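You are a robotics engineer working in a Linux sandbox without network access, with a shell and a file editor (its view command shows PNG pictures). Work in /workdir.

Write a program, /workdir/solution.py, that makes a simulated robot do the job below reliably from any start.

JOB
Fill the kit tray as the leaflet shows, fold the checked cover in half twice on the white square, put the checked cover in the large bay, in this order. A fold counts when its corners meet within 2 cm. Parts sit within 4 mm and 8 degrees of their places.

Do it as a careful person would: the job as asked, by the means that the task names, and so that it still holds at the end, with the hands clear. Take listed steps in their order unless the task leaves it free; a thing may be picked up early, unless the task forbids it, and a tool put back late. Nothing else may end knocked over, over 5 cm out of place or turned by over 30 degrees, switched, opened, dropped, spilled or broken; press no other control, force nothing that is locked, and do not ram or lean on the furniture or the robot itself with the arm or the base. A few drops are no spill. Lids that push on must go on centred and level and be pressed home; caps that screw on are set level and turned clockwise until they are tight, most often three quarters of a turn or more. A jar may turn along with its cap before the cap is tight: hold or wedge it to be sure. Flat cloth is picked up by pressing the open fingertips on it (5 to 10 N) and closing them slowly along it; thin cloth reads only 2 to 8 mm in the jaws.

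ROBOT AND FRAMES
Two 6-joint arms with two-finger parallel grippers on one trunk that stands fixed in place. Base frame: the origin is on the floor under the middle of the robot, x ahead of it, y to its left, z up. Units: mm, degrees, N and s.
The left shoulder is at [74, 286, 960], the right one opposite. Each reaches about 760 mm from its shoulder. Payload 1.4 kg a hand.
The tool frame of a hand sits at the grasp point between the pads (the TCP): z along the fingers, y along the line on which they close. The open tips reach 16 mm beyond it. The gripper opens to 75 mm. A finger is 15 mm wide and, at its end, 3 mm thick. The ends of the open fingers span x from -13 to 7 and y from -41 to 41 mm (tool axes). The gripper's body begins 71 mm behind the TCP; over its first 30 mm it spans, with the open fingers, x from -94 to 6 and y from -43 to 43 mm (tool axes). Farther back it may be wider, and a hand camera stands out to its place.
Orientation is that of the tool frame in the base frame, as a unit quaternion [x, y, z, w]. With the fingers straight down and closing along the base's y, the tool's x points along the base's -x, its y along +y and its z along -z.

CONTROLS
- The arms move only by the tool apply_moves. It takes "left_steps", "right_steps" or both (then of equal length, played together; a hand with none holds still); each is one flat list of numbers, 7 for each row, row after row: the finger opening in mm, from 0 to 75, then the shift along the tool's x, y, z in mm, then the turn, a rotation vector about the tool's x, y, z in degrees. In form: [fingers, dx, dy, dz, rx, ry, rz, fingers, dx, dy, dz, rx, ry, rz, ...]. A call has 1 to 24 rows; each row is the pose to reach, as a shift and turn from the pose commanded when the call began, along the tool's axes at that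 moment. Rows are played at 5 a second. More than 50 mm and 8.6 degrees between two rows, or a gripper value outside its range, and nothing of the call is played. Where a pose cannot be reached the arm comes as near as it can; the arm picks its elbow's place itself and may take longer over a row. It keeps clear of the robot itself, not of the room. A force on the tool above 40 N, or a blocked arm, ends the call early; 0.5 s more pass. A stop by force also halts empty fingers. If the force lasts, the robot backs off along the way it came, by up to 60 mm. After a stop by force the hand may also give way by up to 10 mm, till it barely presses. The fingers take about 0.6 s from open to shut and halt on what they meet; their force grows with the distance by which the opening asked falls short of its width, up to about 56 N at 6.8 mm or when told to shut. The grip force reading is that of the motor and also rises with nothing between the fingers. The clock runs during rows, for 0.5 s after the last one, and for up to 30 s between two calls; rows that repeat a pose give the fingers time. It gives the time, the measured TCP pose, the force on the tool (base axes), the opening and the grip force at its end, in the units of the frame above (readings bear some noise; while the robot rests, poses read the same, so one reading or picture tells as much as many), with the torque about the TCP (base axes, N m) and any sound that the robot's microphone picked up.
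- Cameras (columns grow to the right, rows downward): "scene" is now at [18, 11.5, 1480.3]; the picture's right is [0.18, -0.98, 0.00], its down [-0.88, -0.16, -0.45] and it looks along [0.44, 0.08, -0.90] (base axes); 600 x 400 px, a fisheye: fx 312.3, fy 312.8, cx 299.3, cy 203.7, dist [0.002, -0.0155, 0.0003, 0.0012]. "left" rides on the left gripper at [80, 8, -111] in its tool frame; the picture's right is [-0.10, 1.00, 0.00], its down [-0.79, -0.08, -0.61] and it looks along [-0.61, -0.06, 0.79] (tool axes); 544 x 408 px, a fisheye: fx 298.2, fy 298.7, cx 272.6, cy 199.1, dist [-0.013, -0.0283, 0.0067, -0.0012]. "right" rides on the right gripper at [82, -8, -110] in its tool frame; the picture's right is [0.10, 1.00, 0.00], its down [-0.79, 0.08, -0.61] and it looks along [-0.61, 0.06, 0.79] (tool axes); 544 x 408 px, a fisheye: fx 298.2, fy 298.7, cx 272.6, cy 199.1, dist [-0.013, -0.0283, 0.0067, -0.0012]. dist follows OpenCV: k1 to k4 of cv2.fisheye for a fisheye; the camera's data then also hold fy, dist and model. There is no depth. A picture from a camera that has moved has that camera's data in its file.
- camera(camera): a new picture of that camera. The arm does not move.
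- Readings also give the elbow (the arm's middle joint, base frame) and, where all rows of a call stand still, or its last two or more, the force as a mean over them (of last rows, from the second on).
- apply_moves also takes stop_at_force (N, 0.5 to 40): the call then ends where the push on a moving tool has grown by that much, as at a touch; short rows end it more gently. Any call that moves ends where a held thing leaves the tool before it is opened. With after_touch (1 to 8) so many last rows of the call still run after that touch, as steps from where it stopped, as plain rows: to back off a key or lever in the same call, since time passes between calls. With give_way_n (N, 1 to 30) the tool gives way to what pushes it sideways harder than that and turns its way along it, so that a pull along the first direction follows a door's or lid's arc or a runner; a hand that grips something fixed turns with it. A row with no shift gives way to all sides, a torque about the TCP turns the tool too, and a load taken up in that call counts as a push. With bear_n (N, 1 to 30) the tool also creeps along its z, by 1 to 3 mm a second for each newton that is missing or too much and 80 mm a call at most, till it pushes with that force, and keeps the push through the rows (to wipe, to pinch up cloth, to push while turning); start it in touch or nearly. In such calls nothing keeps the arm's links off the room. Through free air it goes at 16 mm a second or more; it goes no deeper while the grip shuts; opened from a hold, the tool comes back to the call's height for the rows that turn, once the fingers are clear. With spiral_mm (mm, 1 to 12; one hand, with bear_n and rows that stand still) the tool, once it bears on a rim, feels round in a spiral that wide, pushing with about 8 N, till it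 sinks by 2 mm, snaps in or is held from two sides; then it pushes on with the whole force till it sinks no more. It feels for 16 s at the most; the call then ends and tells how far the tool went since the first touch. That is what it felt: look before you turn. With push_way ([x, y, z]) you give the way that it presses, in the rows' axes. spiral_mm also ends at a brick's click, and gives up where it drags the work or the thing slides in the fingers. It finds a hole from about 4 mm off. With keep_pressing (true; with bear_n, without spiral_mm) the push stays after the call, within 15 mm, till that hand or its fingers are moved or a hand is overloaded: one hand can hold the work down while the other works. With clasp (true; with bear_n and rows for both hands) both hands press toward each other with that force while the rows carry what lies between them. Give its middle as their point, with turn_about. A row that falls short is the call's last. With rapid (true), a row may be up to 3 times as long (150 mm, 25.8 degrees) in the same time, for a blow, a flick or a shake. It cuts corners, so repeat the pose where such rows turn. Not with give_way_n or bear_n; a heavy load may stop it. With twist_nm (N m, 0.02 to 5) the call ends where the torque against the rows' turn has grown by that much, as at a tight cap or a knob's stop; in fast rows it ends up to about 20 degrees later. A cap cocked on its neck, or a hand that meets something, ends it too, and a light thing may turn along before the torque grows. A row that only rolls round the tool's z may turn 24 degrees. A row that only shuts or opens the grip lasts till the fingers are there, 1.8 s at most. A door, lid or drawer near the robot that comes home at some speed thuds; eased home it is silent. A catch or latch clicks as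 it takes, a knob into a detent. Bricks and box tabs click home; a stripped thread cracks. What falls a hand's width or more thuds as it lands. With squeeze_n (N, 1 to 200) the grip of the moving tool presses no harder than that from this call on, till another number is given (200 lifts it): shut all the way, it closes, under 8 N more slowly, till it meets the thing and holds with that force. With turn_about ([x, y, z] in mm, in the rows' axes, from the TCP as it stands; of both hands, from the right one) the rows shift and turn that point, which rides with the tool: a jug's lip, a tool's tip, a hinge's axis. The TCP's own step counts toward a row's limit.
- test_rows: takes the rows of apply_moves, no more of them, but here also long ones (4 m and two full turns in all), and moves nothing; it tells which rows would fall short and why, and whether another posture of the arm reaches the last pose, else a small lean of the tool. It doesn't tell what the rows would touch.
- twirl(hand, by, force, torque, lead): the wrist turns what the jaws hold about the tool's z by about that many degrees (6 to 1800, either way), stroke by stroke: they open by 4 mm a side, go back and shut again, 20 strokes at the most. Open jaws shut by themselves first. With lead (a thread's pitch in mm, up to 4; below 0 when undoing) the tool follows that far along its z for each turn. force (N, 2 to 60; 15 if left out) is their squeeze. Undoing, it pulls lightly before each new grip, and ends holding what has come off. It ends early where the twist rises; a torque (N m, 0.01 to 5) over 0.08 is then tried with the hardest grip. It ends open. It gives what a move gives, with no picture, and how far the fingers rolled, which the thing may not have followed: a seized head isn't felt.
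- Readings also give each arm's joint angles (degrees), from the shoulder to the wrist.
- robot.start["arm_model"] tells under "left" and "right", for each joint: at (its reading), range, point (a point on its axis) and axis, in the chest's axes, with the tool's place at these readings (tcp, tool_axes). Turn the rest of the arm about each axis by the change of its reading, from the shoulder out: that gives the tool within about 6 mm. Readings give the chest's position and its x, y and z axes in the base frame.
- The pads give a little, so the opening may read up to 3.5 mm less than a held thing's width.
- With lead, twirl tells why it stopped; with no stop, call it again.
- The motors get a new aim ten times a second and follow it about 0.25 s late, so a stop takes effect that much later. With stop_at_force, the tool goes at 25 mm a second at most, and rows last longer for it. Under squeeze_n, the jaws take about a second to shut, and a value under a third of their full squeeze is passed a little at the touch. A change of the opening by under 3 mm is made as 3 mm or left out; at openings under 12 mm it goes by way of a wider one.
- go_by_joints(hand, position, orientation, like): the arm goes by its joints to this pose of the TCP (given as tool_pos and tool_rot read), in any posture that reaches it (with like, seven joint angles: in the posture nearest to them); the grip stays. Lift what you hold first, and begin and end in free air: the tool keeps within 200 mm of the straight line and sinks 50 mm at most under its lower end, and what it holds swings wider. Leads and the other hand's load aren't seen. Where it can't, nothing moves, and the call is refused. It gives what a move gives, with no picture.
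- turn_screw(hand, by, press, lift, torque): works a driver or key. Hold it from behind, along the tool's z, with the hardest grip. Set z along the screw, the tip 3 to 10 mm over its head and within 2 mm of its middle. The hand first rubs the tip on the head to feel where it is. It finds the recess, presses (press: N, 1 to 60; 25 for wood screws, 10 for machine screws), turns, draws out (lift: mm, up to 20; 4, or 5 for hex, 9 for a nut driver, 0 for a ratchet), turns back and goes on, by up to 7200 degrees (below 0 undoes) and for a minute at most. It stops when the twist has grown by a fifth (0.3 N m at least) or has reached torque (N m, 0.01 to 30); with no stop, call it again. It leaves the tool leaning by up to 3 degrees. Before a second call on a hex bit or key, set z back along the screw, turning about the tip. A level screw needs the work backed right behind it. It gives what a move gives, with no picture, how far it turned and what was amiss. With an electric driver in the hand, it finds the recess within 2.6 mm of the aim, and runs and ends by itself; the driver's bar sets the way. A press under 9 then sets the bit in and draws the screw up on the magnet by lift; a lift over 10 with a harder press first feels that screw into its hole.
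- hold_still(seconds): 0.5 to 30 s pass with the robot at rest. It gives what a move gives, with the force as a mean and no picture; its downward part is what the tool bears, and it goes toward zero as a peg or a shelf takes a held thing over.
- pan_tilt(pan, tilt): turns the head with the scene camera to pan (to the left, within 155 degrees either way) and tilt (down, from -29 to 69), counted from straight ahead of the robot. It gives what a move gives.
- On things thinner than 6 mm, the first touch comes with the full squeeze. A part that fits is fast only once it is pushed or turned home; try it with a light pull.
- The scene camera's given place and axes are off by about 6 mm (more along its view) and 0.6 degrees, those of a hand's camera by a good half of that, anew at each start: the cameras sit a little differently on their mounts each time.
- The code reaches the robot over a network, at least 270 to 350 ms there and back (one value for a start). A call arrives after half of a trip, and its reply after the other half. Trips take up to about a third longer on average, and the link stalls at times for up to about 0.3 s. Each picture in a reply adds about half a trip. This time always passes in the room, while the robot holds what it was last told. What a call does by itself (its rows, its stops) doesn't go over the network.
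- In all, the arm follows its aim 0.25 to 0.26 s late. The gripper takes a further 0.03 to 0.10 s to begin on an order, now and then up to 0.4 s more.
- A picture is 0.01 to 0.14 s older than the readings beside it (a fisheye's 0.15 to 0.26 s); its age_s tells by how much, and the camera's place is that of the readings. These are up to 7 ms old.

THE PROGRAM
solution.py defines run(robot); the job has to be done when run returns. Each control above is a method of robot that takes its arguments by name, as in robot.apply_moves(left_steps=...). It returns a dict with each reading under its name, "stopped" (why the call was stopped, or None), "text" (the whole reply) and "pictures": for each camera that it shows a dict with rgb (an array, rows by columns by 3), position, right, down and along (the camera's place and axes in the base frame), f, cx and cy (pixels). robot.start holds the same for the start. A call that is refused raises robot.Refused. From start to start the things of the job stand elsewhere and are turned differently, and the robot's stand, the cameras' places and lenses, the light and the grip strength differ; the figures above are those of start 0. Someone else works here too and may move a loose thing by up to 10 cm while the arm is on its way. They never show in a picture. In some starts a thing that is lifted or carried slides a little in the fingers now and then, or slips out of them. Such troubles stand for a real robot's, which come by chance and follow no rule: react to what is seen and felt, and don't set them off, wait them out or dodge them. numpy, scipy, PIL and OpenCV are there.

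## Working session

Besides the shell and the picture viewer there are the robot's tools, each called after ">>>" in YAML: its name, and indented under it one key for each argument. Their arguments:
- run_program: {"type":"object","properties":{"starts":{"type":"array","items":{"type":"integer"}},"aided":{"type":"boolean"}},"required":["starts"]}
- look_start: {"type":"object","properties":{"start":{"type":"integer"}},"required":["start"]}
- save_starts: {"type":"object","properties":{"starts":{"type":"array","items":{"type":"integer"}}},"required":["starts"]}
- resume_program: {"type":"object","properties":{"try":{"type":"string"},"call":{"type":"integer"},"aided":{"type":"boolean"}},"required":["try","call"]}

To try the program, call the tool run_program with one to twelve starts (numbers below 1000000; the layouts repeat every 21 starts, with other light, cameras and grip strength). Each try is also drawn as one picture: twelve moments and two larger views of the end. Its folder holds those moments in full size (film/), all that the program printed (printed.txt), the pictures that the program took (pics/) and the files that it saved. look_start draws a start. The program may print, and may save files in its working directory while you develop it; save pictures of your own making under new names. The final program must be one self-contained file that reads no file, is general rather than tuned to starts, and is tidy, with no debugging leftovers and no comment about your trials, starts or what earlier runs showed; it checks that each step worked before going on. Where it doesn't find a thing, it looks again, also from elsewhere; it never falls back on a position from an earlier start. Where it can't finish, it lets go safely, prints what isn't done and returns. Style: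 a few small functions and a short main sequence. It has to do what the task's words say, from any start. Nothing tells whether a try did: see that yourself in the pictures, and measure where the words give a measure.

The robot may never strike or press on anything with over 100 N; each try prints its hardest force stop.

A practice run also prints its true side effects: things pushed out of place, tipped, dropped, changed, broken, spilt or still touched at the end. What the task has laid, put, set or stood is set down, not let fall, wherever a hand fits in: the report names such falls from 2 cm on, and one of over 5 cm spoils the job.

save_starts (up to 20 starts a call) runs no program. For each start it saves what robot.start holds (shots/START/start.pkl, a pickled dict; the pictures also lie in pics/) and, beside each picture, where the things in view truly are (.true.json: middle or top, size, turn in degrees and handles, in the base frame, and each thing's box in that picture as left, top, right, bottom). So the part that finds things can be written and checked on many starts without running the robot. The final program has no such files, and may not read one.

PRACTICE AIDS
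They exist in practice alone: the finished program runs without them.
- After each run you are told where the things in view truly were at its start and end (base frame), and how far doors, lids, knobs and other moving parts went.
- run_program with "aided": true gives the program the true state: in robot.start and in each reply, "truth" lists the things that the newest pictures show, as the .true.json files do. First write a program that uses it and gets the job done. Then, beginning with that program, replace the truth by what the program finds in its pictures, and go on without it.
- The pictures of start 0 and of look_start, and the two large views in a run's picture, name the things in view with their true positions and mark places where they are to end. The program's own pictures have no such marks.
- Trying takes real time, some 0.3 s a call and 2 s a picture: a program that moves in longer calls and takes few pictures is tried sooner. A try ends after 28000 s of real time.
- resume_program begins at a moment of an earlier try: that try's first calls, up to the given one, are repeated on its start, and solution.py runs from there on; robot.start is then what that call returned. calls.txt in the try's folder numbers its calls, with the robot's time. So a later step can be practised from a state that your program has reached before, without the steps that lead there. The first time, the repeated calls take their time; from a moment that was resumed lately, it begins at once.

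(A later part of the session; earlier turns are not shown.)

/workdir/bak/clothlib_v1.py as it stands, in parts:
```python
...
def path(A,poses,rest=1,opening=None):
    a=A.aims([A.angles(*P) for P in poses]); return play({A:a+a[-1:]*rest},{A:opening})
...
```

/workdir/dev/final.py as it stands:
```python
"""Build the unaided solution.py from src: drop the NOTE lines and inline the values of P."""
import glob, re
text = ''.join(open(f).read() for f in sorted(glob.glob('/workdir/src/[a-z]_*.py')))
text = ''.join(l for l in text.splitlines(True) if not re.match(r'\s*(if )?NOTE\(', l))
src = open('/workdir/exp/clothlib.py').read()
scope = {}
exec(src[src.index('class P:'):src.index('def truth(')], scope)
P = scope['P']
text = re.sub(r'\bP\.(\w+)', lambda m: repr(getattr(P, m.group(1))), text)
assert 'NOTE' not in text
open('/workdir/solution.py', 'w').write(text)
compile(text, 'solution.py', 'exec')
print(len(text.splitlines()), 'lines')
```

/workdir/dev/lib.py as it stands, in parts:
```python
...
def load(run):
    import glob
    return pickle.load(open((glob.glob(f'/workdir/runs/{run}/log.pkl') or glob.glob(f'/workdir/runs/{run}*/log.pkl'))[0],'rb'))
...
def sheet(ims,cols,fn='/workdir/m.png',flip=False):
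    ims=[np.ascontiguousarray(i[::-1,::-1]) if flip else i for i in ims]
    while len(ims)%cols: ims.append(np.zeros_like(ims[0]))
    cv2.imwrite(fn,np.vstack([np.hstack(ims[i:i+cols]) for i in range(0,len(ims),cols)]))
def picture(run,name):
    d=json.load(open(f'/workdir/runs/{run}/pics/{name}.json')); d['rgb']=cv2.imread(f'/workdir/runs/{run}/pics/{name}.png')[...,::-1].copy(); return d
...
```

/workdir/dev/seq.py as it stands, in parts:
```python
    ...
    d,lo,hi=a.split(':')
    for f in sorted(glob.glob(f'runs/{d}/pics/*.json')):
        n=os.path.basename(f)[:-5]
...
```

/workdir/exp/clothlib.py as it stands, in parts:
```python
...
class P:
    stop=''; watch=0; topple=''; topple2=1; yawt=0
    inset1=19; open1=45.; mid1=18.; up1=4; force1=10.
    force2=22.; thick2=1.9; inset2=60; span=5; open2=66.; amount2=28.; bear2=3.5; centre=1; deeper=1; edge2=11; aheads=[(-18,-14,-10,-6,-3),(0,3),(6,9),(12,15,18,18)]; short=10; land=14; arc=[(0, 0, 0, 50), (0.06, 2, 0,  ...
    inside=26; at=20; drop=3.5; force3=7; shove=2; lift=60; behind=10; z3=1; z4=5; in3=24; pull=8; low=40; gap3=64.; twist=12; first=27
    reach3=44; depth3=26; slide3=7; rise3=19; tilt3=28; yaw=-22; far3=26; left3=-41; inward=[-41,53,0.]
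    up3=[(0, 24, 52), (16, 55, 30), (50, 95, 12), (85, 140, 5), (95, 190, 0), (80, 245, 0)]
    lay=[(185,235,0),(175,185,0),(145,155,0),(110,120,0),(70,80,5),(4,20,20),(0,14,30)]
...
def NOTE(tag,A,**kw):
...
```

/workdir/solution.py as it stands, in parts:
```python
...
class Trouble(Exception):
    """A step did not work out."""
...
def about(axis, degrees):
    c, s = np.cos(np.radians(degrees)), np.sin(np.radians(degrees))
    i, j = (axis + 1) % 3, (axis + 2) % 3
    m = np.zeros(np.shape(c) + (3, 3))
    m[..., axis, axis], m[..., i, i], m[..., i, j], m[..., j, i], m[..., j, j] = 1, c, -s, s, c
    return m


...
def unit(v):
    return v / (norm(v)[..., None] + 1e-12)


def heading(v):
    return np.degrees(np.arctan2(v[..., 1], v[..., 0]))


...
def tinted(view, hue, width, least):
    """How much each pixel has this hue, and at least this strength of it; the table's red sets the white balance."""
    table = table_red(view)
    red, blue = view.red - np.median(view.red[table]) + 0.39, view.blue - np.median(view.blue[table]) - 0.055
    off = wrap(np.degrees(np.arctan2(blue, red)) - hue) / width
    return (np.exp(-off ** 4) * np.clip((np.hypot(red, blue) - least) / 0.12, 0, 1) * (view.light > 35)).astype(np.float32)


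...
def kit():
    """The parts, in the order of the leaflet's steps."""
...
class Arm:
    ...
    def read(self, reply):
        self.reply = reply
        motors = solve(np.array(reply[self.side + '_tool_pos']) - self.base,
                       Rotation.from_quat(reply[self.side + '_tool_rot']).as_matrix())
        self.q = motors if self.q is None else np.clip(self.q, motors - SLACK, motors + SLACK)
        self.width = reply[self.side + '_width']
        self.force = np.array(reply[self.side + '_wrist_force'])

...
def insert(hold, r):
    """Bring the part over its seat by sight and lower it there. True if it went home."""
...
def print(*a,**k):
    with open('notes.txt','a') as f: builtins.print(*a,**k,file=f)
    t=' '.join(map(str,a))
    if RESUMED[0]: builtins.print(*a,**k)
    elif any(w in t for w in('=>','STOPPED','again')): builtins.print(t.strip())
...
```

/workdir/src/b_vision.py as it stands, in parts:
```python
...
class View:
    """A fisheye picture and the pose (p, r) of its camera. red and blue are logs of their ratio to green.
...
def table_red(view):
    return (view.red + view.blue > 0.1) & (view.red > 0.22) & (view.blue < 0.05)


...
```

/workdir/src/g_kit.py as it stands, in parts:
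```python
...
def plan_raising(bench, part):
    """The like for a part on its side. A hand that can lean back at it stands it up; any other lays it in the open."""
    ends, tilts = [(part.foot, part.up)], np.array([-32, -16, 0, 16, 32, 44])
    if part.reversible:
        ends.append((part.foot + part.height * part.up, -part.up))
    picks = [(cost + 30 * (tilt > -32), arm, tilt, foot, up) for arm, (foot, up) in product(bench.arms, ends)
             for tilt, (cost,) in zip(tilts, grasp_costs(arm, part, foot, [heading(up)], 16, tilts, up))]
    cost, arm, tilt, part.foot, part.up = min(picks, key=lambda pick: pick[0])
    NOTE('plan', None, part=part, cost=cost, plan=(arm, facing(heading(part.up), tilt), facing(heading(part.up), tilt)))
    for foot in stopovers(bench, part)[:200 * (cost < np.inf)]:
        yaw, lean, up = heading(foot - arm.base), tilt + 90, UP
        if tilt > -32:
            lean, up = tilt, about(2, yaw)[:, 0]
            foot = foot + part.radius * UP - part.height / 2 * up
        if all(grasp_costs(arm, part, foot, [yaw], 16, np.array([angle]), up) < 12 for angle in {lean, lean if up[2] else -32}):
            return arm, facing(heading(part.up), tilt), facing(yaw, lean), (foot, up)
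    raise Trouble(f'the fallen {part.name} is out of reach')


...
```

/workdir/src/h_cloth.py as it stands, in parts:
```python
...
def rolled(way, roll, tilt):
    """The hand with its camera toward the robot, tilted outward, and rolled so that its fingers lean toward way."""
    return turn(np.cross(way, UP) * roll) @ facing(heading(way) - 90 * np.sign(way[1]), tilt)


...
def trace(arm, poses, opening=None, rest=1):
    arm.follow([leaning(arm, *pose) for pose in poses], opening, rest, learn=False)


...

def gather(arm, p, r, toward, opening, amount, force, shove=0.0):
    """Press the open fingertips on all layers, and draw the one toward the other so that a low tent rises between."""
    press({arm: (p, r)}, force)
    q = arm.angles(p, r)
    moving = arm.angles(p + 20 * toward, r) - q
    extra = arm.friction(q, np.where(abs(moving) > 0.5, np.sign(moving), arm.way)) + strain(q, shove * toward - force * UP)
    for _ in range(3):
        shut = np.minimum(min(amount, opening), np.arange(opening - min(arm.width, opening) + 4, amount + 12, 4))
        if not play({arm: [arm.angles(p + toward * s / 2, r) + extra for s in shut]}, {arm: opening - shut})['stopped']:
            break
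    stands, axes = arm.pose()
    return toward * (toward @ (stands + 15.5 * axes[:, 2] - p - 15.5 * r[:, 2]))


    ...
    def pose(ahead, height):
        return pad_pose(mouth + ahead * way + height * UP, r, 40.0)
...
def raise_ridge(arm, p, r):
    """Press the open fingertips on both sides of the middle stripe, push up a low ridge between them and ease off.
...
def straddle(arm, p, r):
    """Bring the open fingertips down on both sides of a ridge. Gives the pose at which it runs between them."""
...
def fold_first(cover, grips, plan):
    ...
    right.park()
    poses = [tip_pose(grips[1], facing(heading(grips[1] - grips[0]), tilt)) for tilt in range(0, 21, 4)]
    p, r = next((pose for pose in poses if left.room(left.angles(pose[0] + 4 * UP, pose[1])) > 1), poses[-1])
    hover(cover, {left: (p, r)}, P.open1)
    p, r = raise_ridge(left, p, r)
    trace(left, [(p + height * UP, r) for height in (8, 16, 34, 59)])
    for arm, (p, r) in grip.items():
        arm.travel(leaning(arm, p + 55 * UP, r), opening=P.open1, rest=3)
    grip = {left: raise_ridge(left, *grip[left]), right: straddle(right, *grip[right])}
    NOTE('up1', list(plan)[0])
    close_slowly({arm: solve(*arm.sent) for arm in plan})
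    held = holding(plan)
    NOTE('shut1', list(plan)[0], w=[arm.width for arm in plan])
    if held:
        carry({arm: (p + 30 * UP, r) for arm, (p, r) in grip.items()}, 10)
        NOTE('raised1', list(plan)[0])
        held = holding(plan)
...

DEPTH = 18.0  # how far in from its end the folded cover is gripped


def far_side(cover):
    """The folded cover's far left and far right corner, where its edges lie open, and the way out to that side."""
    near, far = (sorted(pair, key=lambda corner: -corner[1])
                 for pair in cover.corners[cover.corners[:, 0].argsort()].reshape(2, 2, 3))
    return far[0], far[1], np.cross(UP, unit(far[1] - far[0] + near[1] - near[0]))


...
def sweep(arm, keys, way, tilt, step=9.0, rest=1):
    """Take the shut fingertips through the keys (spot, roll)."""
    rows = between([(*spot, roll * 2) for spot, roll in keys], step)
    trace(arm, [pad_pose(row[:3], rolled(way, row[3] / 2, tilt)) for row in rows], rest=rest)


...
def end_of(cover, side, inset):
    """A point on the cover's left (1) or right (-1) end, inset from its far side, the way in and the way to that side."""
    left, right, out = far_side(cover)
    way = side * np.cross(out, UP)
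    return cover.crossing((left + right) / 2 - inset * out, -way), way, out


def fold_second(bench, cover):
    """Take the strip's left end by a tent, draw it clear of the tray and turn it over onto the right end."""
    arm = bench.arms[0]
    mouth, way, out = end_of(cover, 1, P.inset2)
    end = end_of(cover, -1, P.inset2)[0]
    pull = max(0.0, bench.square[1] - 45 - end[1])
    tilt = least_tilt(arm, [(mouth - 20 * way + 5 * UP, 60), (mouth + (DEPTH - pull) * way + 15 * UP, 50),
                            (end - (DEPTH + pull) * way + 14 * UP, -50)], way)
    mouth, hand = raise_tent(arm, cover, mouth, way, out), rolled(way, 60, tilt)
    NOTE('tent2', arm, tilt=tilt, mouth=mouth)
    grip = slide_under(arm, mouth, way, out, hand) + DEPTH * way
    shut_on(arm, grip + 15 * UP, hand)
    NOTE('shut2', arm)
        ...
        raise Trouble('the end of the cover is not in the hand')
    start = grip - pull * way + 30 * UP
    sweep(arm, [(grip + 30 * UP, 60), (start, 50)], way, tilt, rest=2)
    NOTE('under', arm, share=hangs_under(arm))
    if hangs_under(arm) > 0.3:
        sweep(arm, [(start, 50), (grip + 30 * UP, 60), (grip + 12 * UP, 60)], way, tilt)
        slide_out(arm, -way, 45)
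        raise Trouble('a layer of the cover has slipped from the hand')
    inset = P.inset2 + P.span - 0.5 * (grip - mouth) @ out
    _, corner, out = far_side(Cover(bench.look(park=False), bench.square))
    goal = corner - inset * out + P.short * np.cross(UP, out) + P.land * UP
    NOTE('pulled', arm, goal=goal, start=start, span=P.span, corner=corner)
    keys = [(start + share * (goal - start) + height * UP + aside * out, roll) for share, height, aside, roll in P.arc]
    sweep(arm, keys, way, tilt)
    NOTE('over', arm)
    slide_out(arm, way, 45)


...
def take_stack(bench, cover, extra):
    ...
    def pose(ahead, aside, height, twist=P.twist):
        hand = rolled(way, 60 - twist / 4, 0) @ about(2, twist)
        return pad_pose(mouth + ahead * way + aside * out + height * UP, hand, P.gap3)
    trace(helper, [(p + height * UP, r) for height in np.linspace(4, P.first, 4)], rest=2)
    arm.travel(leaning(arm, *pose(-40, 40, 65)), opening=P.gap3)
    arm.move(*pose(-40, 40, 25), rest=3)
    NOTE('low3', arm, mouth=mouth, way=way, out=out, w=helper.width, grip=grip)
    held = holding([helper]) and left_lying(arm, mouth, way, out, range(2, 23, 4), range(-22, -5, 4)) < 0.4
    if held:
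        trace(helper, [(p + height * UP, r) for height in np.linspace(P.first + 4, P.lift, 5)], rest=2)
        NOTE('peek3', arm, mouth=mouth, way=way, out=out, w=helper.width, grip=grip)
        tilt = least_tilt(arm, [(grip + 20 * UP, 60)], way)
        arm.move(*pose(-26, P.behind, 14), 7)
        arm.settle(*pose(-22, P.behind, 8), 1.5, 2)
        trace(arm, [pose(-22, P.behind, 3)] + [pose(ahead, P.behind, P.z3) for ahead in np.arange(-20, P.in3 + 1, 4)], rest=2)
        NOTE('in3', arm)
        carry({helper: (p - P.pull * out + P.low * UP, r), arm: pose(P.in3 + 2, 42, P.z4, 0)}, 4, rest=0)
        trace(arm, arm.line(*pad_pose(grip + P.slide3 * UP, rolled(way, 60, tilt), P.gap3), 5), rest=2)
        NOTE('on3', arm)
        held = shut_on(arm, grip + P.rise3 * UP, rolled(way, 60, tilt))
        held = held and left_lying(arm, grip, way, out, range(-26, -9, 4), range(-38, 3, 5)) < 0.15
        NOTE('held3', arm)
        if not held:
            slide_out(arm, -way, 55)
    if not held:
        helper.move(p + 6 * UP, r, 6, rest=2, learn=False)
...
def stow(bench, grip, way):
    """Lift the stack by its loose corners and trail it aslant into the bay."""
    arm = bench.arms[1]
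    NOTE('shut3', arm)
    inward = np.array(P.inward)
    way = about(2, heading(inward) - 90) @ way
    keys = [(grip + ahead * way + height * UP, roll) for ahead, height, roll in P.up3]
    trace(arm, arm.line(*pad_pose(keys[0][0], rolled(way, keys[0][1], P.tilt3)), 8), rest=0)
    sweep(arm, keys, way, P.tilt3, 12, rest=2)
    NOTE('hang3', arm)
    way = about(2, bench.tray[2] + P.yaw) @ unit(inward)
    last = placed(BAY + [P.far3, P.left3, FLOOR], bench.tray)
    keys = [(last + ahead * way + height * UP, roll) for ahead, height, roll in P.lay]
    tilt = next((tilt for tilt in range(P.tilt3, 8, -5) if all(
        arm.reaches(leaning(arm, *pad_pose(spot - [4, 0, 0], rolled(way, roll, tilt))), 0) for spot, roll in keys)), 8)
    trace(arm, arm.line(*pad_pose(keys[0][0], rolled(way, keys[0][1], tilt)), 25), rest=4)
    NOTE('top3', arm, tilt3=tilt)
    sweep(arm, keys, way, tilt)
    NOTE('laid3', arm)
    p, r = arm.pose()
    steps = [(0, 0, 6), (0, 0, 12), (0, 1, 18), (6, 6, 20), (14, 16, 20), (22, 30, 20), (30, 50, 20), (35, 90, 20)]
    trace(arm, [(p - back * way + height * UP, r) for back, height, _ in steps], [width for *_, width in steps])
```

```bash
cd /workdir && cat > dev/s40.py <<'E'
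import sys; sys.path.insert(0,'dev')
from lib import *
L=load('166_start67'); ims=[]
for e in L:
    if e.get('what')=='look':
        v=View(e['pic']); p=[x for x in kit() if x.name=='pincushion'][0]
        t=table_red(v); print(e['side'],v.p,np.median(v.red[t]),np.median(v.blue[t]),t.mean())
        a=tinted(v,*p.bands[0].tint); b=tinted(v,*p.bands[1].tint)
        im=v.rgb[...,::-1].astype(np.uint8); m=(np.dstack([0*a,b,a])*255).astype(np.uint8)
        ims+=[im[::-1,::-1],m[::-1,::-1]]
        if len(ims)>=4: break
sheet([np.ascontiguousarray(i) for i in ims],2)
E
python3 dev/s40.py; grep -n "def table_red" -A12 src/b_vision.py; cat > /tmp/idle.py <<'E'
def run(robot):
    robot.hold_still(seconds=0.5)
E
cp /tmp/idle.py solution.py
```

```text
right [ 507.46 -161.49  828.56] 0.46014285 -0.13617468 0.2851967993079585
left [453.59 109.49 863.95] 0.44078588 -0.1287067 0.220957684544406
87:def table_red(view):
88-    return (view.red + view.blue > 0.1) & (view.red > 0.22) & (view.blue < 0.05)
89-
90-
91-def white(view):
92-    return (view.soft.min(2) > 0.7 * view.light) & (view.light > 115)
93-
94-
95-def teal(view):
96-    return (view.red < -0.28) & (abs(view.blue) < 0.3) & (view.light > 40)
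97-
98-
99-# An outline is an array of samples: a point, a point farther along the edge and a point on its darker side.
```

View /workdir/m.png

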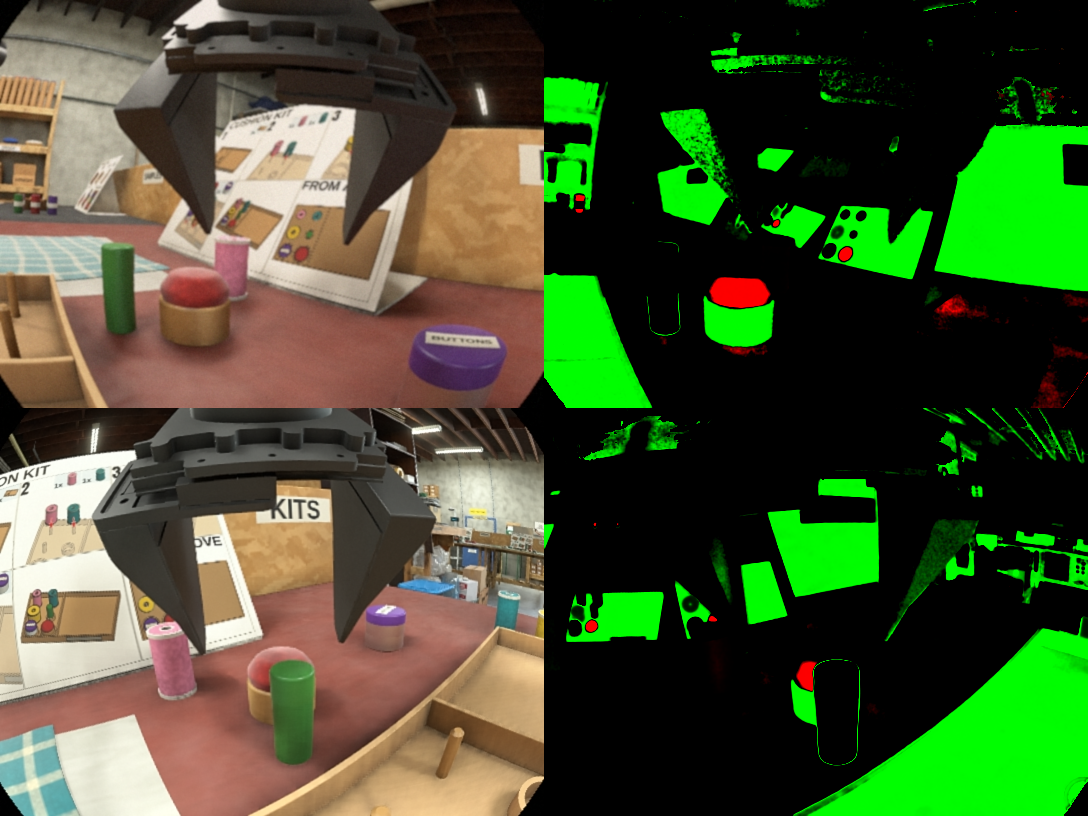

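>>> resume_program:
  try: "165_start79"
  call: 451
  aided: true

```text
start 79: the program ran to its end; ended at 977 s after 1 calls; force stops 0; side effects: none; picture: runs/167_start79/film.png
truly, at the start (base frame, mm): thread spool middle [468.0, -37.0, 768.0], turned -177.0 degrees; thread spool middle [509.0, -231.0, 768.0], turned 2.0 degrees; braid reel middle [520.0, -125.0, 760.0], turned 38.0 degrees; needle tube middle [456.0, -121.0, 769.0], turned -6.0 degrees; button tin middle [607.0, -194.0, 760.0], turned -27.0 degrees; pincushion middle [562.0, -27.0, 763.0], turned -43.0 degrees; checked cover middle [371.0, 209.0, 741.0], its own corners [[185.0, 329.0, 741.0], [249.0, 34.0, 742.0], [547.0, 93.0, 741.0], [482.0, 389.0, 741.0]], 100% lying open; white square top [385.0, 190.0, 740.0], turned -90.0 degrees; large bay top [325.0, -240.0, 745.0], turned -90.0 degrees; kit tray middle [325.0, -175.0, 758.0], turned -90.0 degrees; leaflet middle [726.0, 82.0, 873.0], turned -88.0 degrees
truly, at the end (base frame, mm): thread spool middle [389.0, -109.0, 773.0], turned 173.0 degrees; thread spool middle [389.0, -47.0, 773.0], turned 30.0 degrees; braid reel middle [326.0, -47.0, 765.0], turned 95.0 degrees; needle tube middle [324.0, -109.0, 774.0], turned 23.0 degrees; button tin middle [260.0, -48.0, 765.0], turned -89.0 degrees; pincushion middle [261.0, -110.0, 767.0], turned -14.0 degrees; checked cover middle [361.0, 216.0, 747.0], its own corners [[439.0, 148.0, 745.0], [433.0, 155.0, 741.0], [439.0, 155.0, 742.0], [441.0, 147.0, 743.0]], 27% lying open; white square top [385.0, 190.0, 740.0], turned -90.0 degrees; large bay top [325.0, -240.0, 745.0], turned -90.0 degrees; fabric roll middle [405.0, 955.0, 775.0], turned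 -90.0 degrees
```

```bash
cd /workdir && cp bak/solution_165.py solution.py
```

```text
(no output)
```

```bash
cd /workdir && grep -n "^BAY\|^WALL\|^TRAY_HALF\|^FLOOR\|^CUPS\|^PEGS" -A1 src/[ab]_*.py | head -16; cat > dev/s41.py <<'E'
import sys; sys.path.insert(0,'dev')
from lib import *
for s in (63,65,69,71,75,77,78,79):
    for e in load(f'166_start{s}'):
        if e.get('what') in('hang3','laid3'):
            c=[t for t in e['truth'] or [] if t['name']=='checked cover']; p,r=e['pose']; tip=p+15.5*r[:,2]
            if c: print(s,e['what'],np.round(tip-[0,0,740]).astype(int),np.round(np.array(c[0]['corners'])-tip).astype(int).tolist(),'k',np.round(np.array(c[0]['own_corners'])[[1,2]]-tip).astype(int).tolist(),c[0].get('foot_top_z'))
E
python3 dev/s41.py
```

```text
src/b_vision.py:162:TRAY_HALF = np.array([100.0, 163.0])
src/b_vision.py:163:WALL_TOP, CUP_TOP, PEG_TOP, FLOOR = 26.0, 19.0, 36.0, 5.0
src/b_vision.py:164:WALLS = [((-98, -161), (-98, 161)), ((98, -161), (98, 161)), ((-98, -161), (98, -161)), ((-98, 161), (98, 161)),
src/b_vision.py-165-         ((-98, 31), (98, 31))]
src/b_vision.py:166:CUPS = [((0, 66), 13.8), ((-64, 66), 27.1), ((-64, 128), 24.95)]
src/b_vision.py:167:PEGS = [(64, 128), (64, 66), (0, 128)]
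src/b_vision.py:168:BAY = np.array([0.0, -65.0, 0.0])
src/b_vision.py-169-
63 hang3 [339 195 247] [[55, 56, -78], [-71, 18, -31], [-96, -76, -17], [60, 43, -71]] k [[15, 3, 42], [10, 1, 47]] None
63 laid3 [ 399 -328   20] [[-90, 95, -7], [-102, -48, -12], [33, -18, 34], [54, 92, 0]] k [[33, -18, 34], [29, -21, 39]] None
65 hang3 [345 339 247] [[86, 64, -51], [-66, 16, -42], [-44, -74, -65], [91, 45, -53]] k [[14, -8, 39], [13, -9, 44]] None
65 laid3 [ 348 -177   23] [[44, 111, -16], [-100, 96, -11], [-66, -44, -17], [42, -8, 26]] k [[31, -12, 25], [34, -12, 29]] None
69 hang3 [339 236 246] [[50, 65, -81], [-101, -41, -52], [-81, -87, -46], [67, 47, -70]] k [[5, -4, 36], [6, -3, 40]] None
69 laid3 [ 405 -278   20] [[-95, 116, -14], [-121, -15, -14], [19, -16, 29], [49, 106, -8]] k [[17, -15, 25], [19, -16, 29]] None
71 hang3 [346 286 246] [[69, 69, -44], [-82, -52, -64], [-58, -69, -47], [84, 53, -52]] k [[12, 2, 43], [11, 1, 48]] None
71 laid3 [ 348 -234   22] [[-98, 108, 13], [-104, -22, -4], [35, -9, 33], [51, 109, -4]] k [[34, -7, 28], [35, -9, 33]] None
75 hang3 [347 343 228] [[68, 53, -71], [-71, -44, -64], [-28, -82, -67], [90, 35, -73]] k [[18, 2, 29], [17, 2, 32]] None
75 laid3 [ 363 -175   25] [[11, 122, -5], [-129, 88, 15], [-104, -15, -7], [28, -5, 9]] k [[27, -6, 6], [28, -5, 9]] None
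77 hang3 [349 279 248] [[64, 77, -69], [-76, -44, -60], [-60, -79, -50], [83, 74, -63]] k [[11, 4, 42], [10, 4, 46]] None
77 laid3 [ 348 -232   23] [[55, 116, -15], [-90, 110, -3], [-102, -30, -15], [33, -7, 30]] k [[32, -7, 26], [33, -7, 30]] None
78 hang3 [351 287 221] [[75, 60, -49], [-86, -3, -40], [-69, -82, -43], [86, 58, -60]] k [[9, -6, 46], [9, -5, 50]] None
78 laid3 [ 352 -225   22] [[-94, 102, -2], [-109, -39, -14], [29, -16, 37], [52, 101, -14]] k [[24, -18, 33], [26, -18, 37]] None
79 hang3 [352 238 244] [[67, 61, -53], [-80, 2, -24], [-62, -95, -32], [77, 57, -63]] k [[8, -5, 48], [8, -3, 52]] None
79 laid3 [ 357 -278   21] [[54, 100, -15], [-95, 99, -4], [-95, -38, 0], [25, -19, 39]] k [[23, -19, 35], [25, -19, 39]] None
```

```bash
cd /workdir && python3 - <<'E'
def sub(f,a,b):
    t=open(f).read(); assert t.count(a)==1,(f,a,t.count(a)); open(f,'w').write(t.replace(a,b))
sub('src/g_kit.py',"""    raise Trouble(f'the fallen {part.name} is out of reach')""","""    part.fallen = False  # it may only lean on something, so the next look takes it to be standing
    raise Trouble(f'the fallen {part.name} is out of reach')""")
f='src/h_cloth.py'
sub(f,"np.linspace(P.first + 4, P.lift, 5)], rest=2)","np.linspace(P.first + 4, P.lift, 5)], rest=4)")
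sub(f,"""        trace(arm, [pose(-22, P.behind, 3)] + [pose(ahead, P.behind, P.z3) for ahead in np.arange(-20, P.in3 + 1, 4)], rest=2)""",
"""        trace(arm, [pose(-22, P.behind, 3)] + [pose(ahead, P.behind, P.z3) for ahead in range(-20, 25, 4)], rest=4)""")
sub(f,"pose(P.in3 + 2, 42, P.z4, 0)","pose(26, 42, P.z4, 0)")
sub(f,"rolled(way, 60, tilt), P.gap3), 5), rest=2)","rolled(way, 60, tilt), P.gap3), 5), rest=4)")
sub(f,"sweep(arm, keys, way, P.tilt3, 12, rest=2)","sweep(arm, keys, way, P.tilt3, 12, rest=5)")
sub(f,"""    sweep(arm, keys, way, tilt)
    NOTE('laid3', arm)""","""    sweep(arm, keys, way, tilt, rest=4)
    NOTE('laid3', arm)""")
sub(f,"""    sweep(arm, keys, way, tilt)
    NOTE('over', arm)""","""    sweep(arm, keys, way, tilt, rest=4)
    NOTE('over', arm)""")
sub(f,"def gather(arm, p, r, toward, opening, amount, force, shove=0.0):","def gather(arm, p, r, toward, opening, amount, force, shove=0.0):")
# plain numbers instead of sums of constants
sub(f,"inset = P.inset2 + P.span - 0.5 * (grip - mouth) @ out","inset = TENT + 5 - 0.5 * (grip - mouth) @ out")
sub(f,"end_of(cover, 1, P.inset2)","end_of(cover, 1, TENT)"); sub(f,"end_of(cover, -1, P.inset2)","end_of(cover, -1, TENT)")
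sub(f,"DEPTH = 18.0  # how far in from its end the folded cover is gripped\n","""DEPTH = 18.0  # how far in from its end the folded cover is gripped
TENT = 60.0  # how far in from its far side the tent for the finger is raised
# The hand's way through the second fold: share of the way, height, shift to the far side, roll.
ARC = P.arc
# The hand's ways up from the table and down into the bay: how far ahead, height, roll.
RISE = P.up3
DESCENT = P.lay
SLANT = np.array(P.inward)  # from the gripped corner toward the opposite one
""")
sub(f,"for share, height, aside, roll in P.arc]","for share, height, aside, roll in ARC]")
sub(f,"for ahead, height, roll in P.up3]","for ahead, height, roll in RISE]")
sub(f,"for ahead, height, roll in P.lay]","for ahead, height, roll in DESCENT]")
sub(f,"    inward = np.array(P.inward)\n    way = about(2, heading(inward) - 90) @ way","    way = about(2, heading(SLANT) - 90) @ way")
sub(f,"about(2, bench.tray[2] + P.yaw) @ unit(inward)","about(2, bench.tray[2] - 22) @ unit(SLANT)")
sub(f,"np.linspace(P.first + 4, P.lift, 5)","np.linspace(31, P.lift, 5)")
sub(f,"""    grip = {left: raise_ridge(left, *grip[left]), right: straddle(right, *grip[right])}""","""    grip = {left: raise_ridge(left, *grip[left]), right: straddle(right, *grip[right])}""")
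sub('exp/clothlib.py',"left3=-41","left3=-36")
E
python3 dev/final.py && python3 - <<'E'
import ast,builtins,re
t=open('/workdir/solution.py').read(); tree=ast.parse(t)
names={n.id for n in ast.walk(tree) if isinstance(n,ast.Name) and isinstance(n.ctx,ast.Load)}
defs={n.id for n in ast.walk(tree) if isinstance(n,ast.Name) and isinstance(n.ctx,ast.Store)}|{n.name for n in ast.walk(tree) if isinstance(n,(ast.FunctionDef,ast.ClassDef,ast.ExceptHandler))}|{a.arg for a in ast.walk(tree) if isinstance(a,ast.arg)}|{(a.asname or a.name) for n in ast.walk(tree) if isinstance(n,(ast.Import,ast.ImportFrom)) for a in n.names}
print('undefined',names-defs-set(dir(builtins)))
attrs={n.attr for n in ast.walk(tree) if isinstance(n,ast.Attribute)}
print('unused',[n.name for n in ast.walk(tree) if isinstance(n,ast.FunctionDef) and n.name not in names|attrs and n.name not in('run','__init__')])
print('long',[(i+1,len(l)) for i,l in enumerate(t.splitlines()) if len(l)>125])
E
cp solution.py bak/solution_168.py
```

```text
1946 lines
undefined set()
unused ['on_level']
long [(1131, 127), (1179, 128), (1211, 126), (1273, 127), (1683, 131)]
```

>>> run_program:
  starts: [84,85,89,92,93,94,95,101,103,104]

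```text
start 84: the program ran to its end; ended at 1103 s after 494 calls; force stops 0; side effects: none; picture: runs/168_start84/film.png
truly, at the start (base frame, mm): thread spool middle [560.0, -173.0, 768.0], turned -54.0 degrees; thread spool middle [661.0, -327.0, 768.0], turned 97.0 degrees; braid reel middle [413.0, -484.0, 760.0], turned 20.0 degrees; needle tube middle [553.0, -472.0, 769.0], turned 164.0 degrees; button tin middle [705.0, -253.0, 760.0], turned 84.0 degrees; pincushion middle [580.0, -78.0, 763.0], turned 54.0 degrees; checked cover middle [456.0, 142.0, 741.0], its own corners [[339.0, 331.0, 741.0], [270.0, 37.0, 742.0], [564.0, -39.0, 741.0], [633.0, 256.0, 741.0]], 100% lying open; white square top [435.0, 140.0, 740.0], turned -90.0 degrees; large bay top [375.0, -290.0, 745.0], turned -90.0 degrees; kit tray middle [375.0, -225.0, 758.0], turned -90.0 degrees
truly, at the end (base frame, mm): thread spool middle [439.0, -159.0, 773.0], turned -55.0 degrees; thread spool middle [439.0, -97.0, 773.0], turned 135.0 degrees; braid reel middle [376.0, -97.0, 765.0], turned 128.0 degrees; needle tube middle [374.0, -159.0, 774.0], turned -140.0 degrees; button tin middle [311.0, -97.0, 765.0], turned -90.0 degrees; pincushion middle [310.0, -160.0, 767.0], turned 73.0 degrees; checked cover middle [381.0, -287.0, 751.0], its own corners [[449.0, -359.0, 750.0], [453.0, -354.0, 746.0], [454.0, -357.0, 747.0], [449.0, -361.0, 748.0]], 26% lying open; white square top [435.0, 140.0, 740.0], turned -90.0 degrees; large bay top [375.0, -290.0, 745.0], turned -90.0 degrees; fabric roll middle [380.0, 905.0, 775.0], turned -90.0 degrees; fabric roll middle [455.0, 905.0, 775.0], turned -90.0 degrees

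start 85: the program ran to its end; ended at 1086 s after 488 calls; force stops 0; side effects: none; picture: runs/168_start85/film.png
truly, at the start (base frame, mm): thread spool middle [525.0, -154.0, 768.0], turned -146.0 degrees; thread spool middle [674.0, -300.0, 768.0], turned -95.0 degrees; braid reel middle [589.0, -328.0, 760.0], turned -99.0 degrees; needle tube middle [514.0, -433.0, 769.0], turned -73.0 degrees; button tin middle [587.0, -66.0, 760.0], turned 68.0 degrees; pincushion middle [568.0, -243.0, 763.0], turned 92.0 degrees; checked cover middle [466.0, 197.0, 741.0], its own corners [[303.0, 347.0, 741.0], [316.0, 45.0, 742.0], [620.0, 53.0, 741.0], [606.0, 355.0, 741.0]], 100% lying open; white square top [435.0, 190.0, 740.0], turned -90.0 degrees; large bay top [375.0, -240.0, 745.0], turned -90.0 degrees; kit tray middle [375.0, -175.0, 758.0], turned -90.0 degrees
truly, at the end (base frame, mm): thread spool middle [440.0, -109.0, 773.0], turned -156.0 degrees; thread spool middle [439.0, -47.0, 773.0], turned -65.0 degrees; braid reel middle [375.0, -47.0, 765.0], turned -19.0 degrees; needle tube middle [375.0, -109.0, 774.0], turned -23.0 degrees; button tin middle [312.0, -46.0, 765.0], turned -90.0 degrees; pincushion middle [311.0, -110.0, 767.0], turned 132.0 degrees; checked cover middle [379.0, -237.0, 752.0], its own corners [[439.0, -303.0, 751.0], [449.0, -313.0, 746.0], [447.0, -317.0, 747.0], [445.0, -307.0, 749.0]], 27% lying open; white square top [435.0, 190.0, 740.0], turned -90.0 degrees; large bay top [375.0, -240.0, 745.0], turned -90.0 degrees; fabric roll middle [380.0, 955.0, 775.0], turned -90.0 degrees

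start 89: the program ran to its end; ended at 1267 s after 557 calls; force stops 2, the hardest at 40 N; side effects: none; picture: runs/168_start89/film.png
truly, at the start (base frame, mm): thread spool middle [564.0, -360.0, 768.0], turned 134.0 degrees; thread spool middle [559.0, -236.0, 768.0], turned -39.0 degrees; braid reel middle [644.0, -432.0, 760.0], turned 81.0 degrees; needle tube middle [513.0, -106.0, 769.0], turned -49.0 degrees; button tin middle [588.0, -77.0, 760.0], turned 104.0 degrees; pincushion middle [765.0, -247.0, 763.0], turned 34.0 degrees; checked cover middle [454.0, 188.0, 741.0], its own corners [[263.0, 300.0, 741.0], [340.0, 8.0, 742.0], [635.0, 80.0, 741.0], [557.0, 372.0, 741.0]], 100% lying open; white square top [435.0, 140.0, 740.0], turned -90.0 degrees; large bay top [375.0, -290.0, 745.0], turned -90.0 degrees; kit tray middle [375.0, -225.0, 758.0], turned -90.0 degrees
truly, at the end (base frame, mm): thread spool middle [439.0, -159.0, 773.0], turned 154.0 degrees; thread spool middle [440.0, -97.0, 773.0], turned -18.0 degrees; braid reel middle [376.0, -97.0, 765.0], turned 151.0 degrees; needle tube middle [376.0, -158.0, 774.0], turned -29.0 degrees; button tin middle [311.0, -98.0, 765.0], turned -91.0 degrees; pincushion middle [310.0, -160.0, 767.0], turned 74.0 degrees; checked cover middle [369.0, -281.0, 752.0], its own corners [[420.0, -355.0, 767.0], [430.0, -353.0, 746.0], [431.0, -358.0, 747.0], [424.0, -373.0, 746.0]], 27% lying open; white square top [435.0, 140.0, 740.0], turned -90.0 degrees; large bay top [375.0, -290.0, 745.0], turned -90.0 degrees; fabric roll middle [380.0, 905.0, 775.0], turned -90.0 degrees; fabric roll middle [455.0, 905.0, 775.0], turned -90.0 degrees
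Looking again: the hand does not get round the pincushion.
Looking again: the hand does not get round the button tin.
Looking again: the button tin is not in the hand.

start 92: the program ran to its end; ended at 983 s after 418 calls; force stops 0; side effects: none; picture: runs/168_start92/film.png
truly, at the start (base frame, mm): thread spool middle [484.0, -156.0, 768.0], turned 32.0 degrees; thread spool middle [568.0, -281.0, 768.0], turned 65.0 degrees; braid reel middle [417.0, -347.0, 760.0], turned -97.0 degrees; needle tube middle [513.0, -307.0, 769.0], turned -75.0 degrees; button tin middle [575.0, -174.0, 760.0], turned 42.0 degrees; pincushion middle [527.0, -58.0, 763.0], turned -119.0 degrees; checked cover middle [415.0, 238.0, 741.0], its own corners [[231.0, 361.0, 741.0], [291.0, 65.0, 742.0], [589.0, 120.0, 741.0], [529.0, 416.0, 741.0]], 100% lying open; white square top [385.0, 240.0, 740.0], turned -90.0 degrees; large bay top [325.0, -190.0, 745.0], turned -90.0 degrees; kit tray middle [325.0, -125.0, 758.0], turned -90.0 degrees; leaflet middle [715.0, 182.0, 873.0], turned -88.0 degrees
truly, at the end (base frame, mm): thread spool middle [390.0, -59.0, 773.0], turned -3.0 degrees; thread spool middle [390.0, 3.0, 773.0], turned 95.0 degrees; braid reel middle [326.0, 3.0, 765.0], turned -7.0 degrees; needle tube middle [325.0, -60.0, 774.0], turned -35.0 degrees; button tin middle [262.0, 4.0, 765.0], turned -89.0 degrees; pincushion middle [262.0, -58.0, 767.0], turned -90.0 degrees; checked cover middle [316.0, -184.0, 751.0], its own corners [[388.0, -257.0, 750.0], [387.0, -253.0, 746.0], [389.0, -255.0, 747.0], [384.0, -259.0, 749.0]], 27% lying open; white square top [385.0, 240.0, 740.0], turned -90.0 degrees; large bay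 top [325.0, -190.0, 745.0], turned -90.0 degrees

start 93: the program ran to its end; ended at 1201 s after 535 calls; force stops 0; side effects: none; picture: runs/168_start93/film.png
truly, at the start (base frame, mm): thread spool middle [698.0, -395.0, 768.0], turned 22.0 degrees; thread spool middle [553.0, -143.0, 768.0], turned -168.0 degrees; braid reel middle [395.0, -449.0, 760.0], turned -39.0 degrees; needle tube middle [520.0, -239.0, 769.0], turned -92.0 degrees; button tin middle [634.0, 46.0, 760.0], turned 123.0 degrees; pincushion middle [612.0, -322.0, 763.0], turned -173.0 degrees; checked cover middle [429.0, 167.0, 741.0], its own corners [[261.0, 311.0, 741.0], [285.0, 10.0, 742.0], [588.0, 28.0, 741.0], [564.0, 330.0, 741.0]], 100% lying open; white square top [435.0, 140.0, 740.0], turned -90.0 degrees; large bay top [375.0, -290.0, 745.0], turned -90.0 degrees; kit tray middle [375.0, -225.0, 758.0], turned -90.0 degrees
truly, at the end (base frame, mm): thread spool middle [439.0, -159.0, 773.0], turned 53.0 degrees; thread spool middle [439.0, -97.0, 773.0], turned -157.0 degrees; braid reel middle [375.0, -97.0, 765.0], turned 70.0 degrees; needle tube middle [377.0, -162.0, 775.0], turned -70.0 degrees; button tin middle [312.0, -97.0, 765.0], turned -91.0 degrees; pincushion middle [311.0, -160.0, 767.0], turned -132.0 degrees; checked cover middle [379.0, -207.0, 771.0], its own corners [[442.0, -68.0, 757.0], [456.0, -346.0, 753.0], [427.0, -357.0, 756.0], [430.0, -73.0, 760.0]], 40% lying open; white square top [435.0, 140.0, 740.0], turned -90.0 degrees; large bay top [375.0, -290.0, 745.0], turned -90.0 degrees; fabric roll middle [380.0, 905.0, 775.0], turned -90.0 degrees; fabric roll middle [455.0, 905.0, 775.0], turned -90.0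 degrees
Looking again: the hand does not get round the button tin.
Looking again: the end of the cover is not in the hand.

start 94: the program ran to its end; ended at 1063 s after 484 calls; force stops 0; side effects: none; picture: runs/168_start94/film.png
truly, at the start (base frame, mm): thread spool middle [523.0, -179.0, 768.0], turned 141.0 degrees; thread spool middle [434.0, -399.0, 768.0], turned -3.0 degrees; braid reel middle [660.0, -300.0, 760.0], turned -13.0 degrees; needle tube middle [541.0, -315.0, 769.0], turned -135.0 degrees; button tin middle [729.0, -153.0, 760.0], turned 75.0 degrees; pincushion middle [511.0, -82.0, 763.0], turned 45.0 degrees; checked cover middle [354.0, 256.0, 741.0], its own corners [[176.0, 388.0, 741.0], [221.0, 90.0, 742.0], [522.0, 128.0, 741.0], [477.0, 428.0, 741.0]], 100% lying open; white square top [385.0, 240.0, 740.0], turned -90.0 degrees; large bay top [325.0, -190.0, 745.0], turned -90.0 degrees; kit tray middle [325.0, -125.0, 758.0], turned -90.0 degrees; leaflet middle [705.0, 157.0, 873.0], turned -94.0 degrees
truly, at the end (base frame, mm): thread spool middle [389.0, -59.0, 773.0], turned 171.0 degrees; thread spool middle [389.0, 3.0, 773.0], turned 45.0 degrees; braid reel middle [325.0, 4.0, 765.0], turned 46.0 degrees; needle tube middle [326.0, -58.0, 774.0], turned -95.0 degrees; button tin middle [261.0, 3.0, 765.0], turned -89.0 degrees; pincushion middle [260.0, -60.0, 767.0], turned 64.0 degrees; checked cover middle [317.0, -181.0, 751.0], its own corners [[385.0, -254.0, 750.0], [389.0, -251.0, 746.0], [389.0, -254.0, 747.0], [382.0, -257.0, 749.0]], 26% lying open; white square top [385.0, 240.0, 740.0], turned -90.0 degrees; large bay top [325.0, -190.0, 745.0], turned -90.0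 degrees
Looking again: the button tin is not where it was.

start 95: the program ran to its end; ended at 863 s after 368 calls; force stops 0; side effects: none; picture: runs/168_start95/film.png
truly, at the start (base frame, mm): thread spool middle [639.0, -196.0, 768.0], turned -92.0 degrees; thread spool middle [519.0, -168.0, 768.0], turned -80.0 degrees; braid reel middle [403.0, -370.0, 760.0], turned -168.0 degrees; needle tube middle [503.0, -116.0, 769.0], turned -117.0 degrees; button tin middle [443.0, -10.0, 760.0], turned -112.0 degrees; pincushion middle [660.0, -106.0, 763.0], turned -57.0 degrees; checked cover middle [349.0, 286.0, 741.0], its own corners [[173.0, 421.0, 741.0], [214.0, 121.0, 742.0], [514.0, 158.0, 745.0], [475.0, 454.0, 741.0]], 100% lying open; white square top [335.0, 240.0, 740.0], turned -90.0 degrees; large bay top [275.0, -190.0, 745.0], turned -90.0 degrees; leaflet middle [597.0, 212.0, 873.0], turned -90.0 degrees; kit tray middle [275.0, -125.0, 758.0], turned -90.0 degrees
truly, at the end (base frame, mm): thread spool middle [618.0, -203.0, 768.0], turned -95.0 degrees; thread spool middle [312.0, -12.0, 780.0], turned 108.0 degrees; braid reel middle [403.0, -370.0, 760.0], turned -168.0 degrees; needle tube middle [503.0, -116.0, 769.0], turned -117.0 degrees; button tin middle [443.0, -10.0, 760.0], turned -112.0 degrees; pincushion middle [660.0, -106.0, 763.0], turned -57.0 degrees; checked cover middle [349.0, 286.0, 741.0], its own corners [[173.0, 421.0, 741.0], [214.0, 121.0, 742.0], [514.0, 158.0, 745.0], [475.0, 454.0, 741.0]], 100% lying open; white square top [335.0, 240.0, 740.0], turned -90.0 degrees; large bay top [227.0, -226.0, 745.0], turned -90.0 degrees
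Looking again: the pink spool is not where it was.
Looking again: the pink spool is not where it was.
Looking again: the pink spool is not where it was.
Stopped: the pink spool is not where it was. Not done: fill the tray, fold the cover, lay the cover in the bay.

start 101: the program ran to its end; ended at 1259 s after 561 calls; force stops 0; side effects: none; picture: runs/168_start101/film.png
truly, at the start (base frame, mm): thread spool middle [555.0, -224.0, 768.0], turned -13.0 degrees; thread spool middle [519.0, -373.0, 768.0], turned 113.0 degrees; braid reel middle [643.0, -345.0, 760.0], turned -58.0 degrees; needle tube middle [512.0, -314.0, 769.0], turned -127.0 degrees; button tin middle [506.0, -80.0, 760.0], turned 88.0 degrees; pincushion middle [495.0, -177.0, 763.0], turned -177.0 degrees; checked cover middle [351.0, 145.0, 741.0], its own corners [[193.0, 301.0, 741.0], [195.0, -1.0, 742.0], [499.0, -5.0, 741.0], [497.0, 297.0, 741.0]], 100% lying open; white square top [385.0, 140.0, 740.0], turned -90.0 degrees; large bay top [325.0, -290.0, 745.0], turned -90.0 degrees; kit tray middle [325.0, -225.0, 758.0], turned -90.0 degrees
truly, at the end (base frame, mm): thread spool middle [388.0, -160.0, 773.0], turned -5.0 degrees; thread spool middle [388.0, -98.0, 773.0], turned -166.0 degrees; braid reel middle [324.0, -97.0, 765.0], turned 14.0 degrees; needle tube middle [326.0, -159.0, 774.0], turned -97.0 degrees; button tin middle [260.0, -97.0, 765.0], turned -91.0 degrees; pincushion middle [261.0, -160.0, 767.0], turned -149.0 degrees; checked cover middle [318.0, -279.0, 755.0], its own corners [[373.0, -360.0, 750.0], [375.0, -354.0, 746.0], [375.0, -356.0, 747.0], [373.0, -363.0, 748.0]], 22% lying open; white square top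 [385.0, 140.0, 740.0], turned -90.0 degrees; large bay top [325.0, -290.0, 745.0], turned -90.0 degrees; fabric roll middle [405.0, 905.0, 775.0], turned -90.0 degrees; fabric roll middle [480.0, 905.0, 775.0], turned -90.0 degrees

start 103: the program ran to its end; ended at 505 s after 215 calls; force stops 0; side effects: none; picture: runs/168_start103/film.png
truly, at the start (base frame, mm): thread spool middle [628.0, -196.0, 768.0], turned -32.0 degrees; thread spool middle [565.0, 48.0, 768.0], turned -41.0 degrees; braid reel middle [464.0, -373.0, 760.0], turned -116.0 degrees; needle tube middle [580.0, -128.0, 769.0], turned 131.0 degrees; button tin middle [483.0, -49.0, 760.0], turned -84.0 degrees; pincushion middle [494.0, -145.0, 763.0], turned 31.0 degrees; checked cover middle [385.0, 259.0, 741.0], its own corners [[249.0, 434.0, 741.0], [212.0, 134.0, 742.0], [512.0, 91.0, 741.0], [549.0, 391.0, 741.0]], 100% lying open; white square top [385.0, 240.0, 740.0], turned -90.0 degrees; large bay top [325.0, -190.0, 745.0], turned -90.0 degrees; kit tray middle [325.0, -125.0, 758.0], turned -90.0 degrees; leaflet middle [738.0, 105.0, 873.0], turned -93.0 degrees
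truly, at the end (base frame, mm): thread spool middle [389.0, -59.0, 773.0], turned -9.0 degrees; thread spool middle [390.0, 3.0, 773.0], turned -52.0 degrees; braid reel middle [464.0, -373.0, 760.0], turned -116.0 degrees; needle tube middle [338.0, -37.0, 766.0], turned 148.0 degrees; button tin middle [483.0, -49.0, 760.0], turned -84.0 degrees; pincushion middle [494.0, -145.0, 763.0], turned 31.0 degrees; checked cover middle [385.0, 259.0, 741.0], its own corners [[249.0, 434.0, 741.0], [212.0, 134.0, 742.0], [512.0, 91.0, 741.0], [549.0, 391.0, 741.0]], 100% lying open; white square top [385.0, 240.0, 740.0], turned -90.0 degrees; large bay top [325.0, -190.0, 745.0], turned -90.0 degrees
Looking again: the needle tube is not in the hand.
Looking again: the fallen needle tube is out of reach.
Looking again: the needle tube is not where it was.
Looking again: the fallen needle tube is out of reach.
Looking again: the needle tube is not where it was.
Looking again: the fallen needle tube is out of reach.
Looking again: the needle tube is not where it was.
Stopped: the fallen needle tube is out of reach. Not done: fill the tray, fold the cover, lay the cover in the bay.

start 104: the program ran to its end; ended at 964 s after 435 calls; force stops 0; side effects: none; picture: runs/168_start104/film.png
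truly, at the start (base frame, mm): thread spool middle [633.0, -254.0, 768.0], turned -29.0 degrees; thread spool middle [613.0, -181.0, 768.0], turned -176.0 degrees; braid reel middle [485.0, -112.0, 760.0], turned 71.0 degrees; needle tube middle [660.0, -362.0, 769.0], turned -1.0 degrees; button tin middle [476.0, -4.0, 760.0], turned -13.0 degrees; pincushion middle [508.0, -343.0, 763.0], turned -29.0 degrees; checked cover middle [426.0, 193.0, 741.0], its own corners [[277.0, 357.0, 741.0], [263.0, 55.0, 742.0], [566.0, 35.0, 741.0], [580.0, 337.0, 741.0]], 100% lying open; white square top [385.0, 190.0, 740.0], turned -90.0 degrees; large bay top [325.0, -240.0, 745.0], turned -90.0 degrees; kit tray middle [325.0, -175.0, 758.0], turned -90.0 degrees; leaflet middle [725.0, 111.0, 873.0], turned -83.0 degrees
truly, at the end (base frame, mm): thread spool middle [388.0, -109.0, 773.0], turned -3.0 degrees; thread spool middle [388.0, -47.0, 773.0], turned -147.0 degrees; braid reel middle [326.0, -47.0, 765.0], turned 100.0 degrees; needle tube middle [325.0, -110.0, 774.0], turned 48.0 degrees; button tin middle [262.0, -46.0, 765.0], turned -90.0 degrees; pincushion middle [262.0, -108.0, 767.0], turned 11.0 degrees; checked cover middle [329.0, -236.0, 751.0], its own corners [[393.0, -309.0, 750.0], [392.0, -313.0, 746.0], [392.0, -317.0, 747.0], [389.0, -314.0, 749.0]], 27% lying open; white square top [385.0, 190.0, 740.0], turned -90.0 degrees; large bay top [325.0, -240.0, 745.0], turned -90.0 degrees; fabric roll middle [405.0, 955.0, 775.0], turned -90.0 degrees
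Looking again: the braid reel is not where it was.
```

```bash
cd /workdir && cat > dev/s42.py <<'E'
import sys,os; sys.path.insert(0,'dev')
from lib import *
def grab(d,sel):
    fs=sorted(os.path.basename(f)[:-5] for f in glob.glob(f'runs/{d}/pics/*.json')); print(d,len(fs),' '.join(f[:5] for f in fs[-60:]))
    ims=[]
    for n in sel(fs):
        p=picture(d,n); im=p['rgb'][60:330,150:490,::-1] if 'scene' in n else p['rgb'][::-1,::-1,::-1]
        im=cv2.resize(np.ascontiguousarray(im),(300,230),interpolation=cv2.INTER_AREA); cv2.putText(im,d[-3:]+' '+n,(3,14),0,.5,(0,255,255),2); ims.append(im)
    return ims
sheet(grab('168_start95',lambda fs:fs[22:][::max(1,(len(fs)-22)//29)][:30]),6,'/workdir/m.png')
sheet(grab('168_start103',lambda fs:fs[-18:-6])+grab('168_start93',lambda fs:fs[-12:]),6,'/workdir/m2.png')
E
python3 dev/s42.py
```

```text
Traceback (most recent call last):
  File "/workdir/dev/s42.py", line 2, in <module>
    from lib import *
  File "/workdir/dev/lib.py", line 2, in <module>
    for _f in sorted(glob.glob('/workdir/src/[a-y]_*.py')): exec(compile(open(_f).read(),_f,'exec'))
                                                            ~~~~^^^^^^^^^^^^^^^^^^^^^^^^^^^^^^^^^^^^
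  File "/workdir/src/h_cloth.py", line 296, in <module>
    ARC = P.arc
          ^
NameError: name 'P' is not defined. Did you mean: 'UP'?
```

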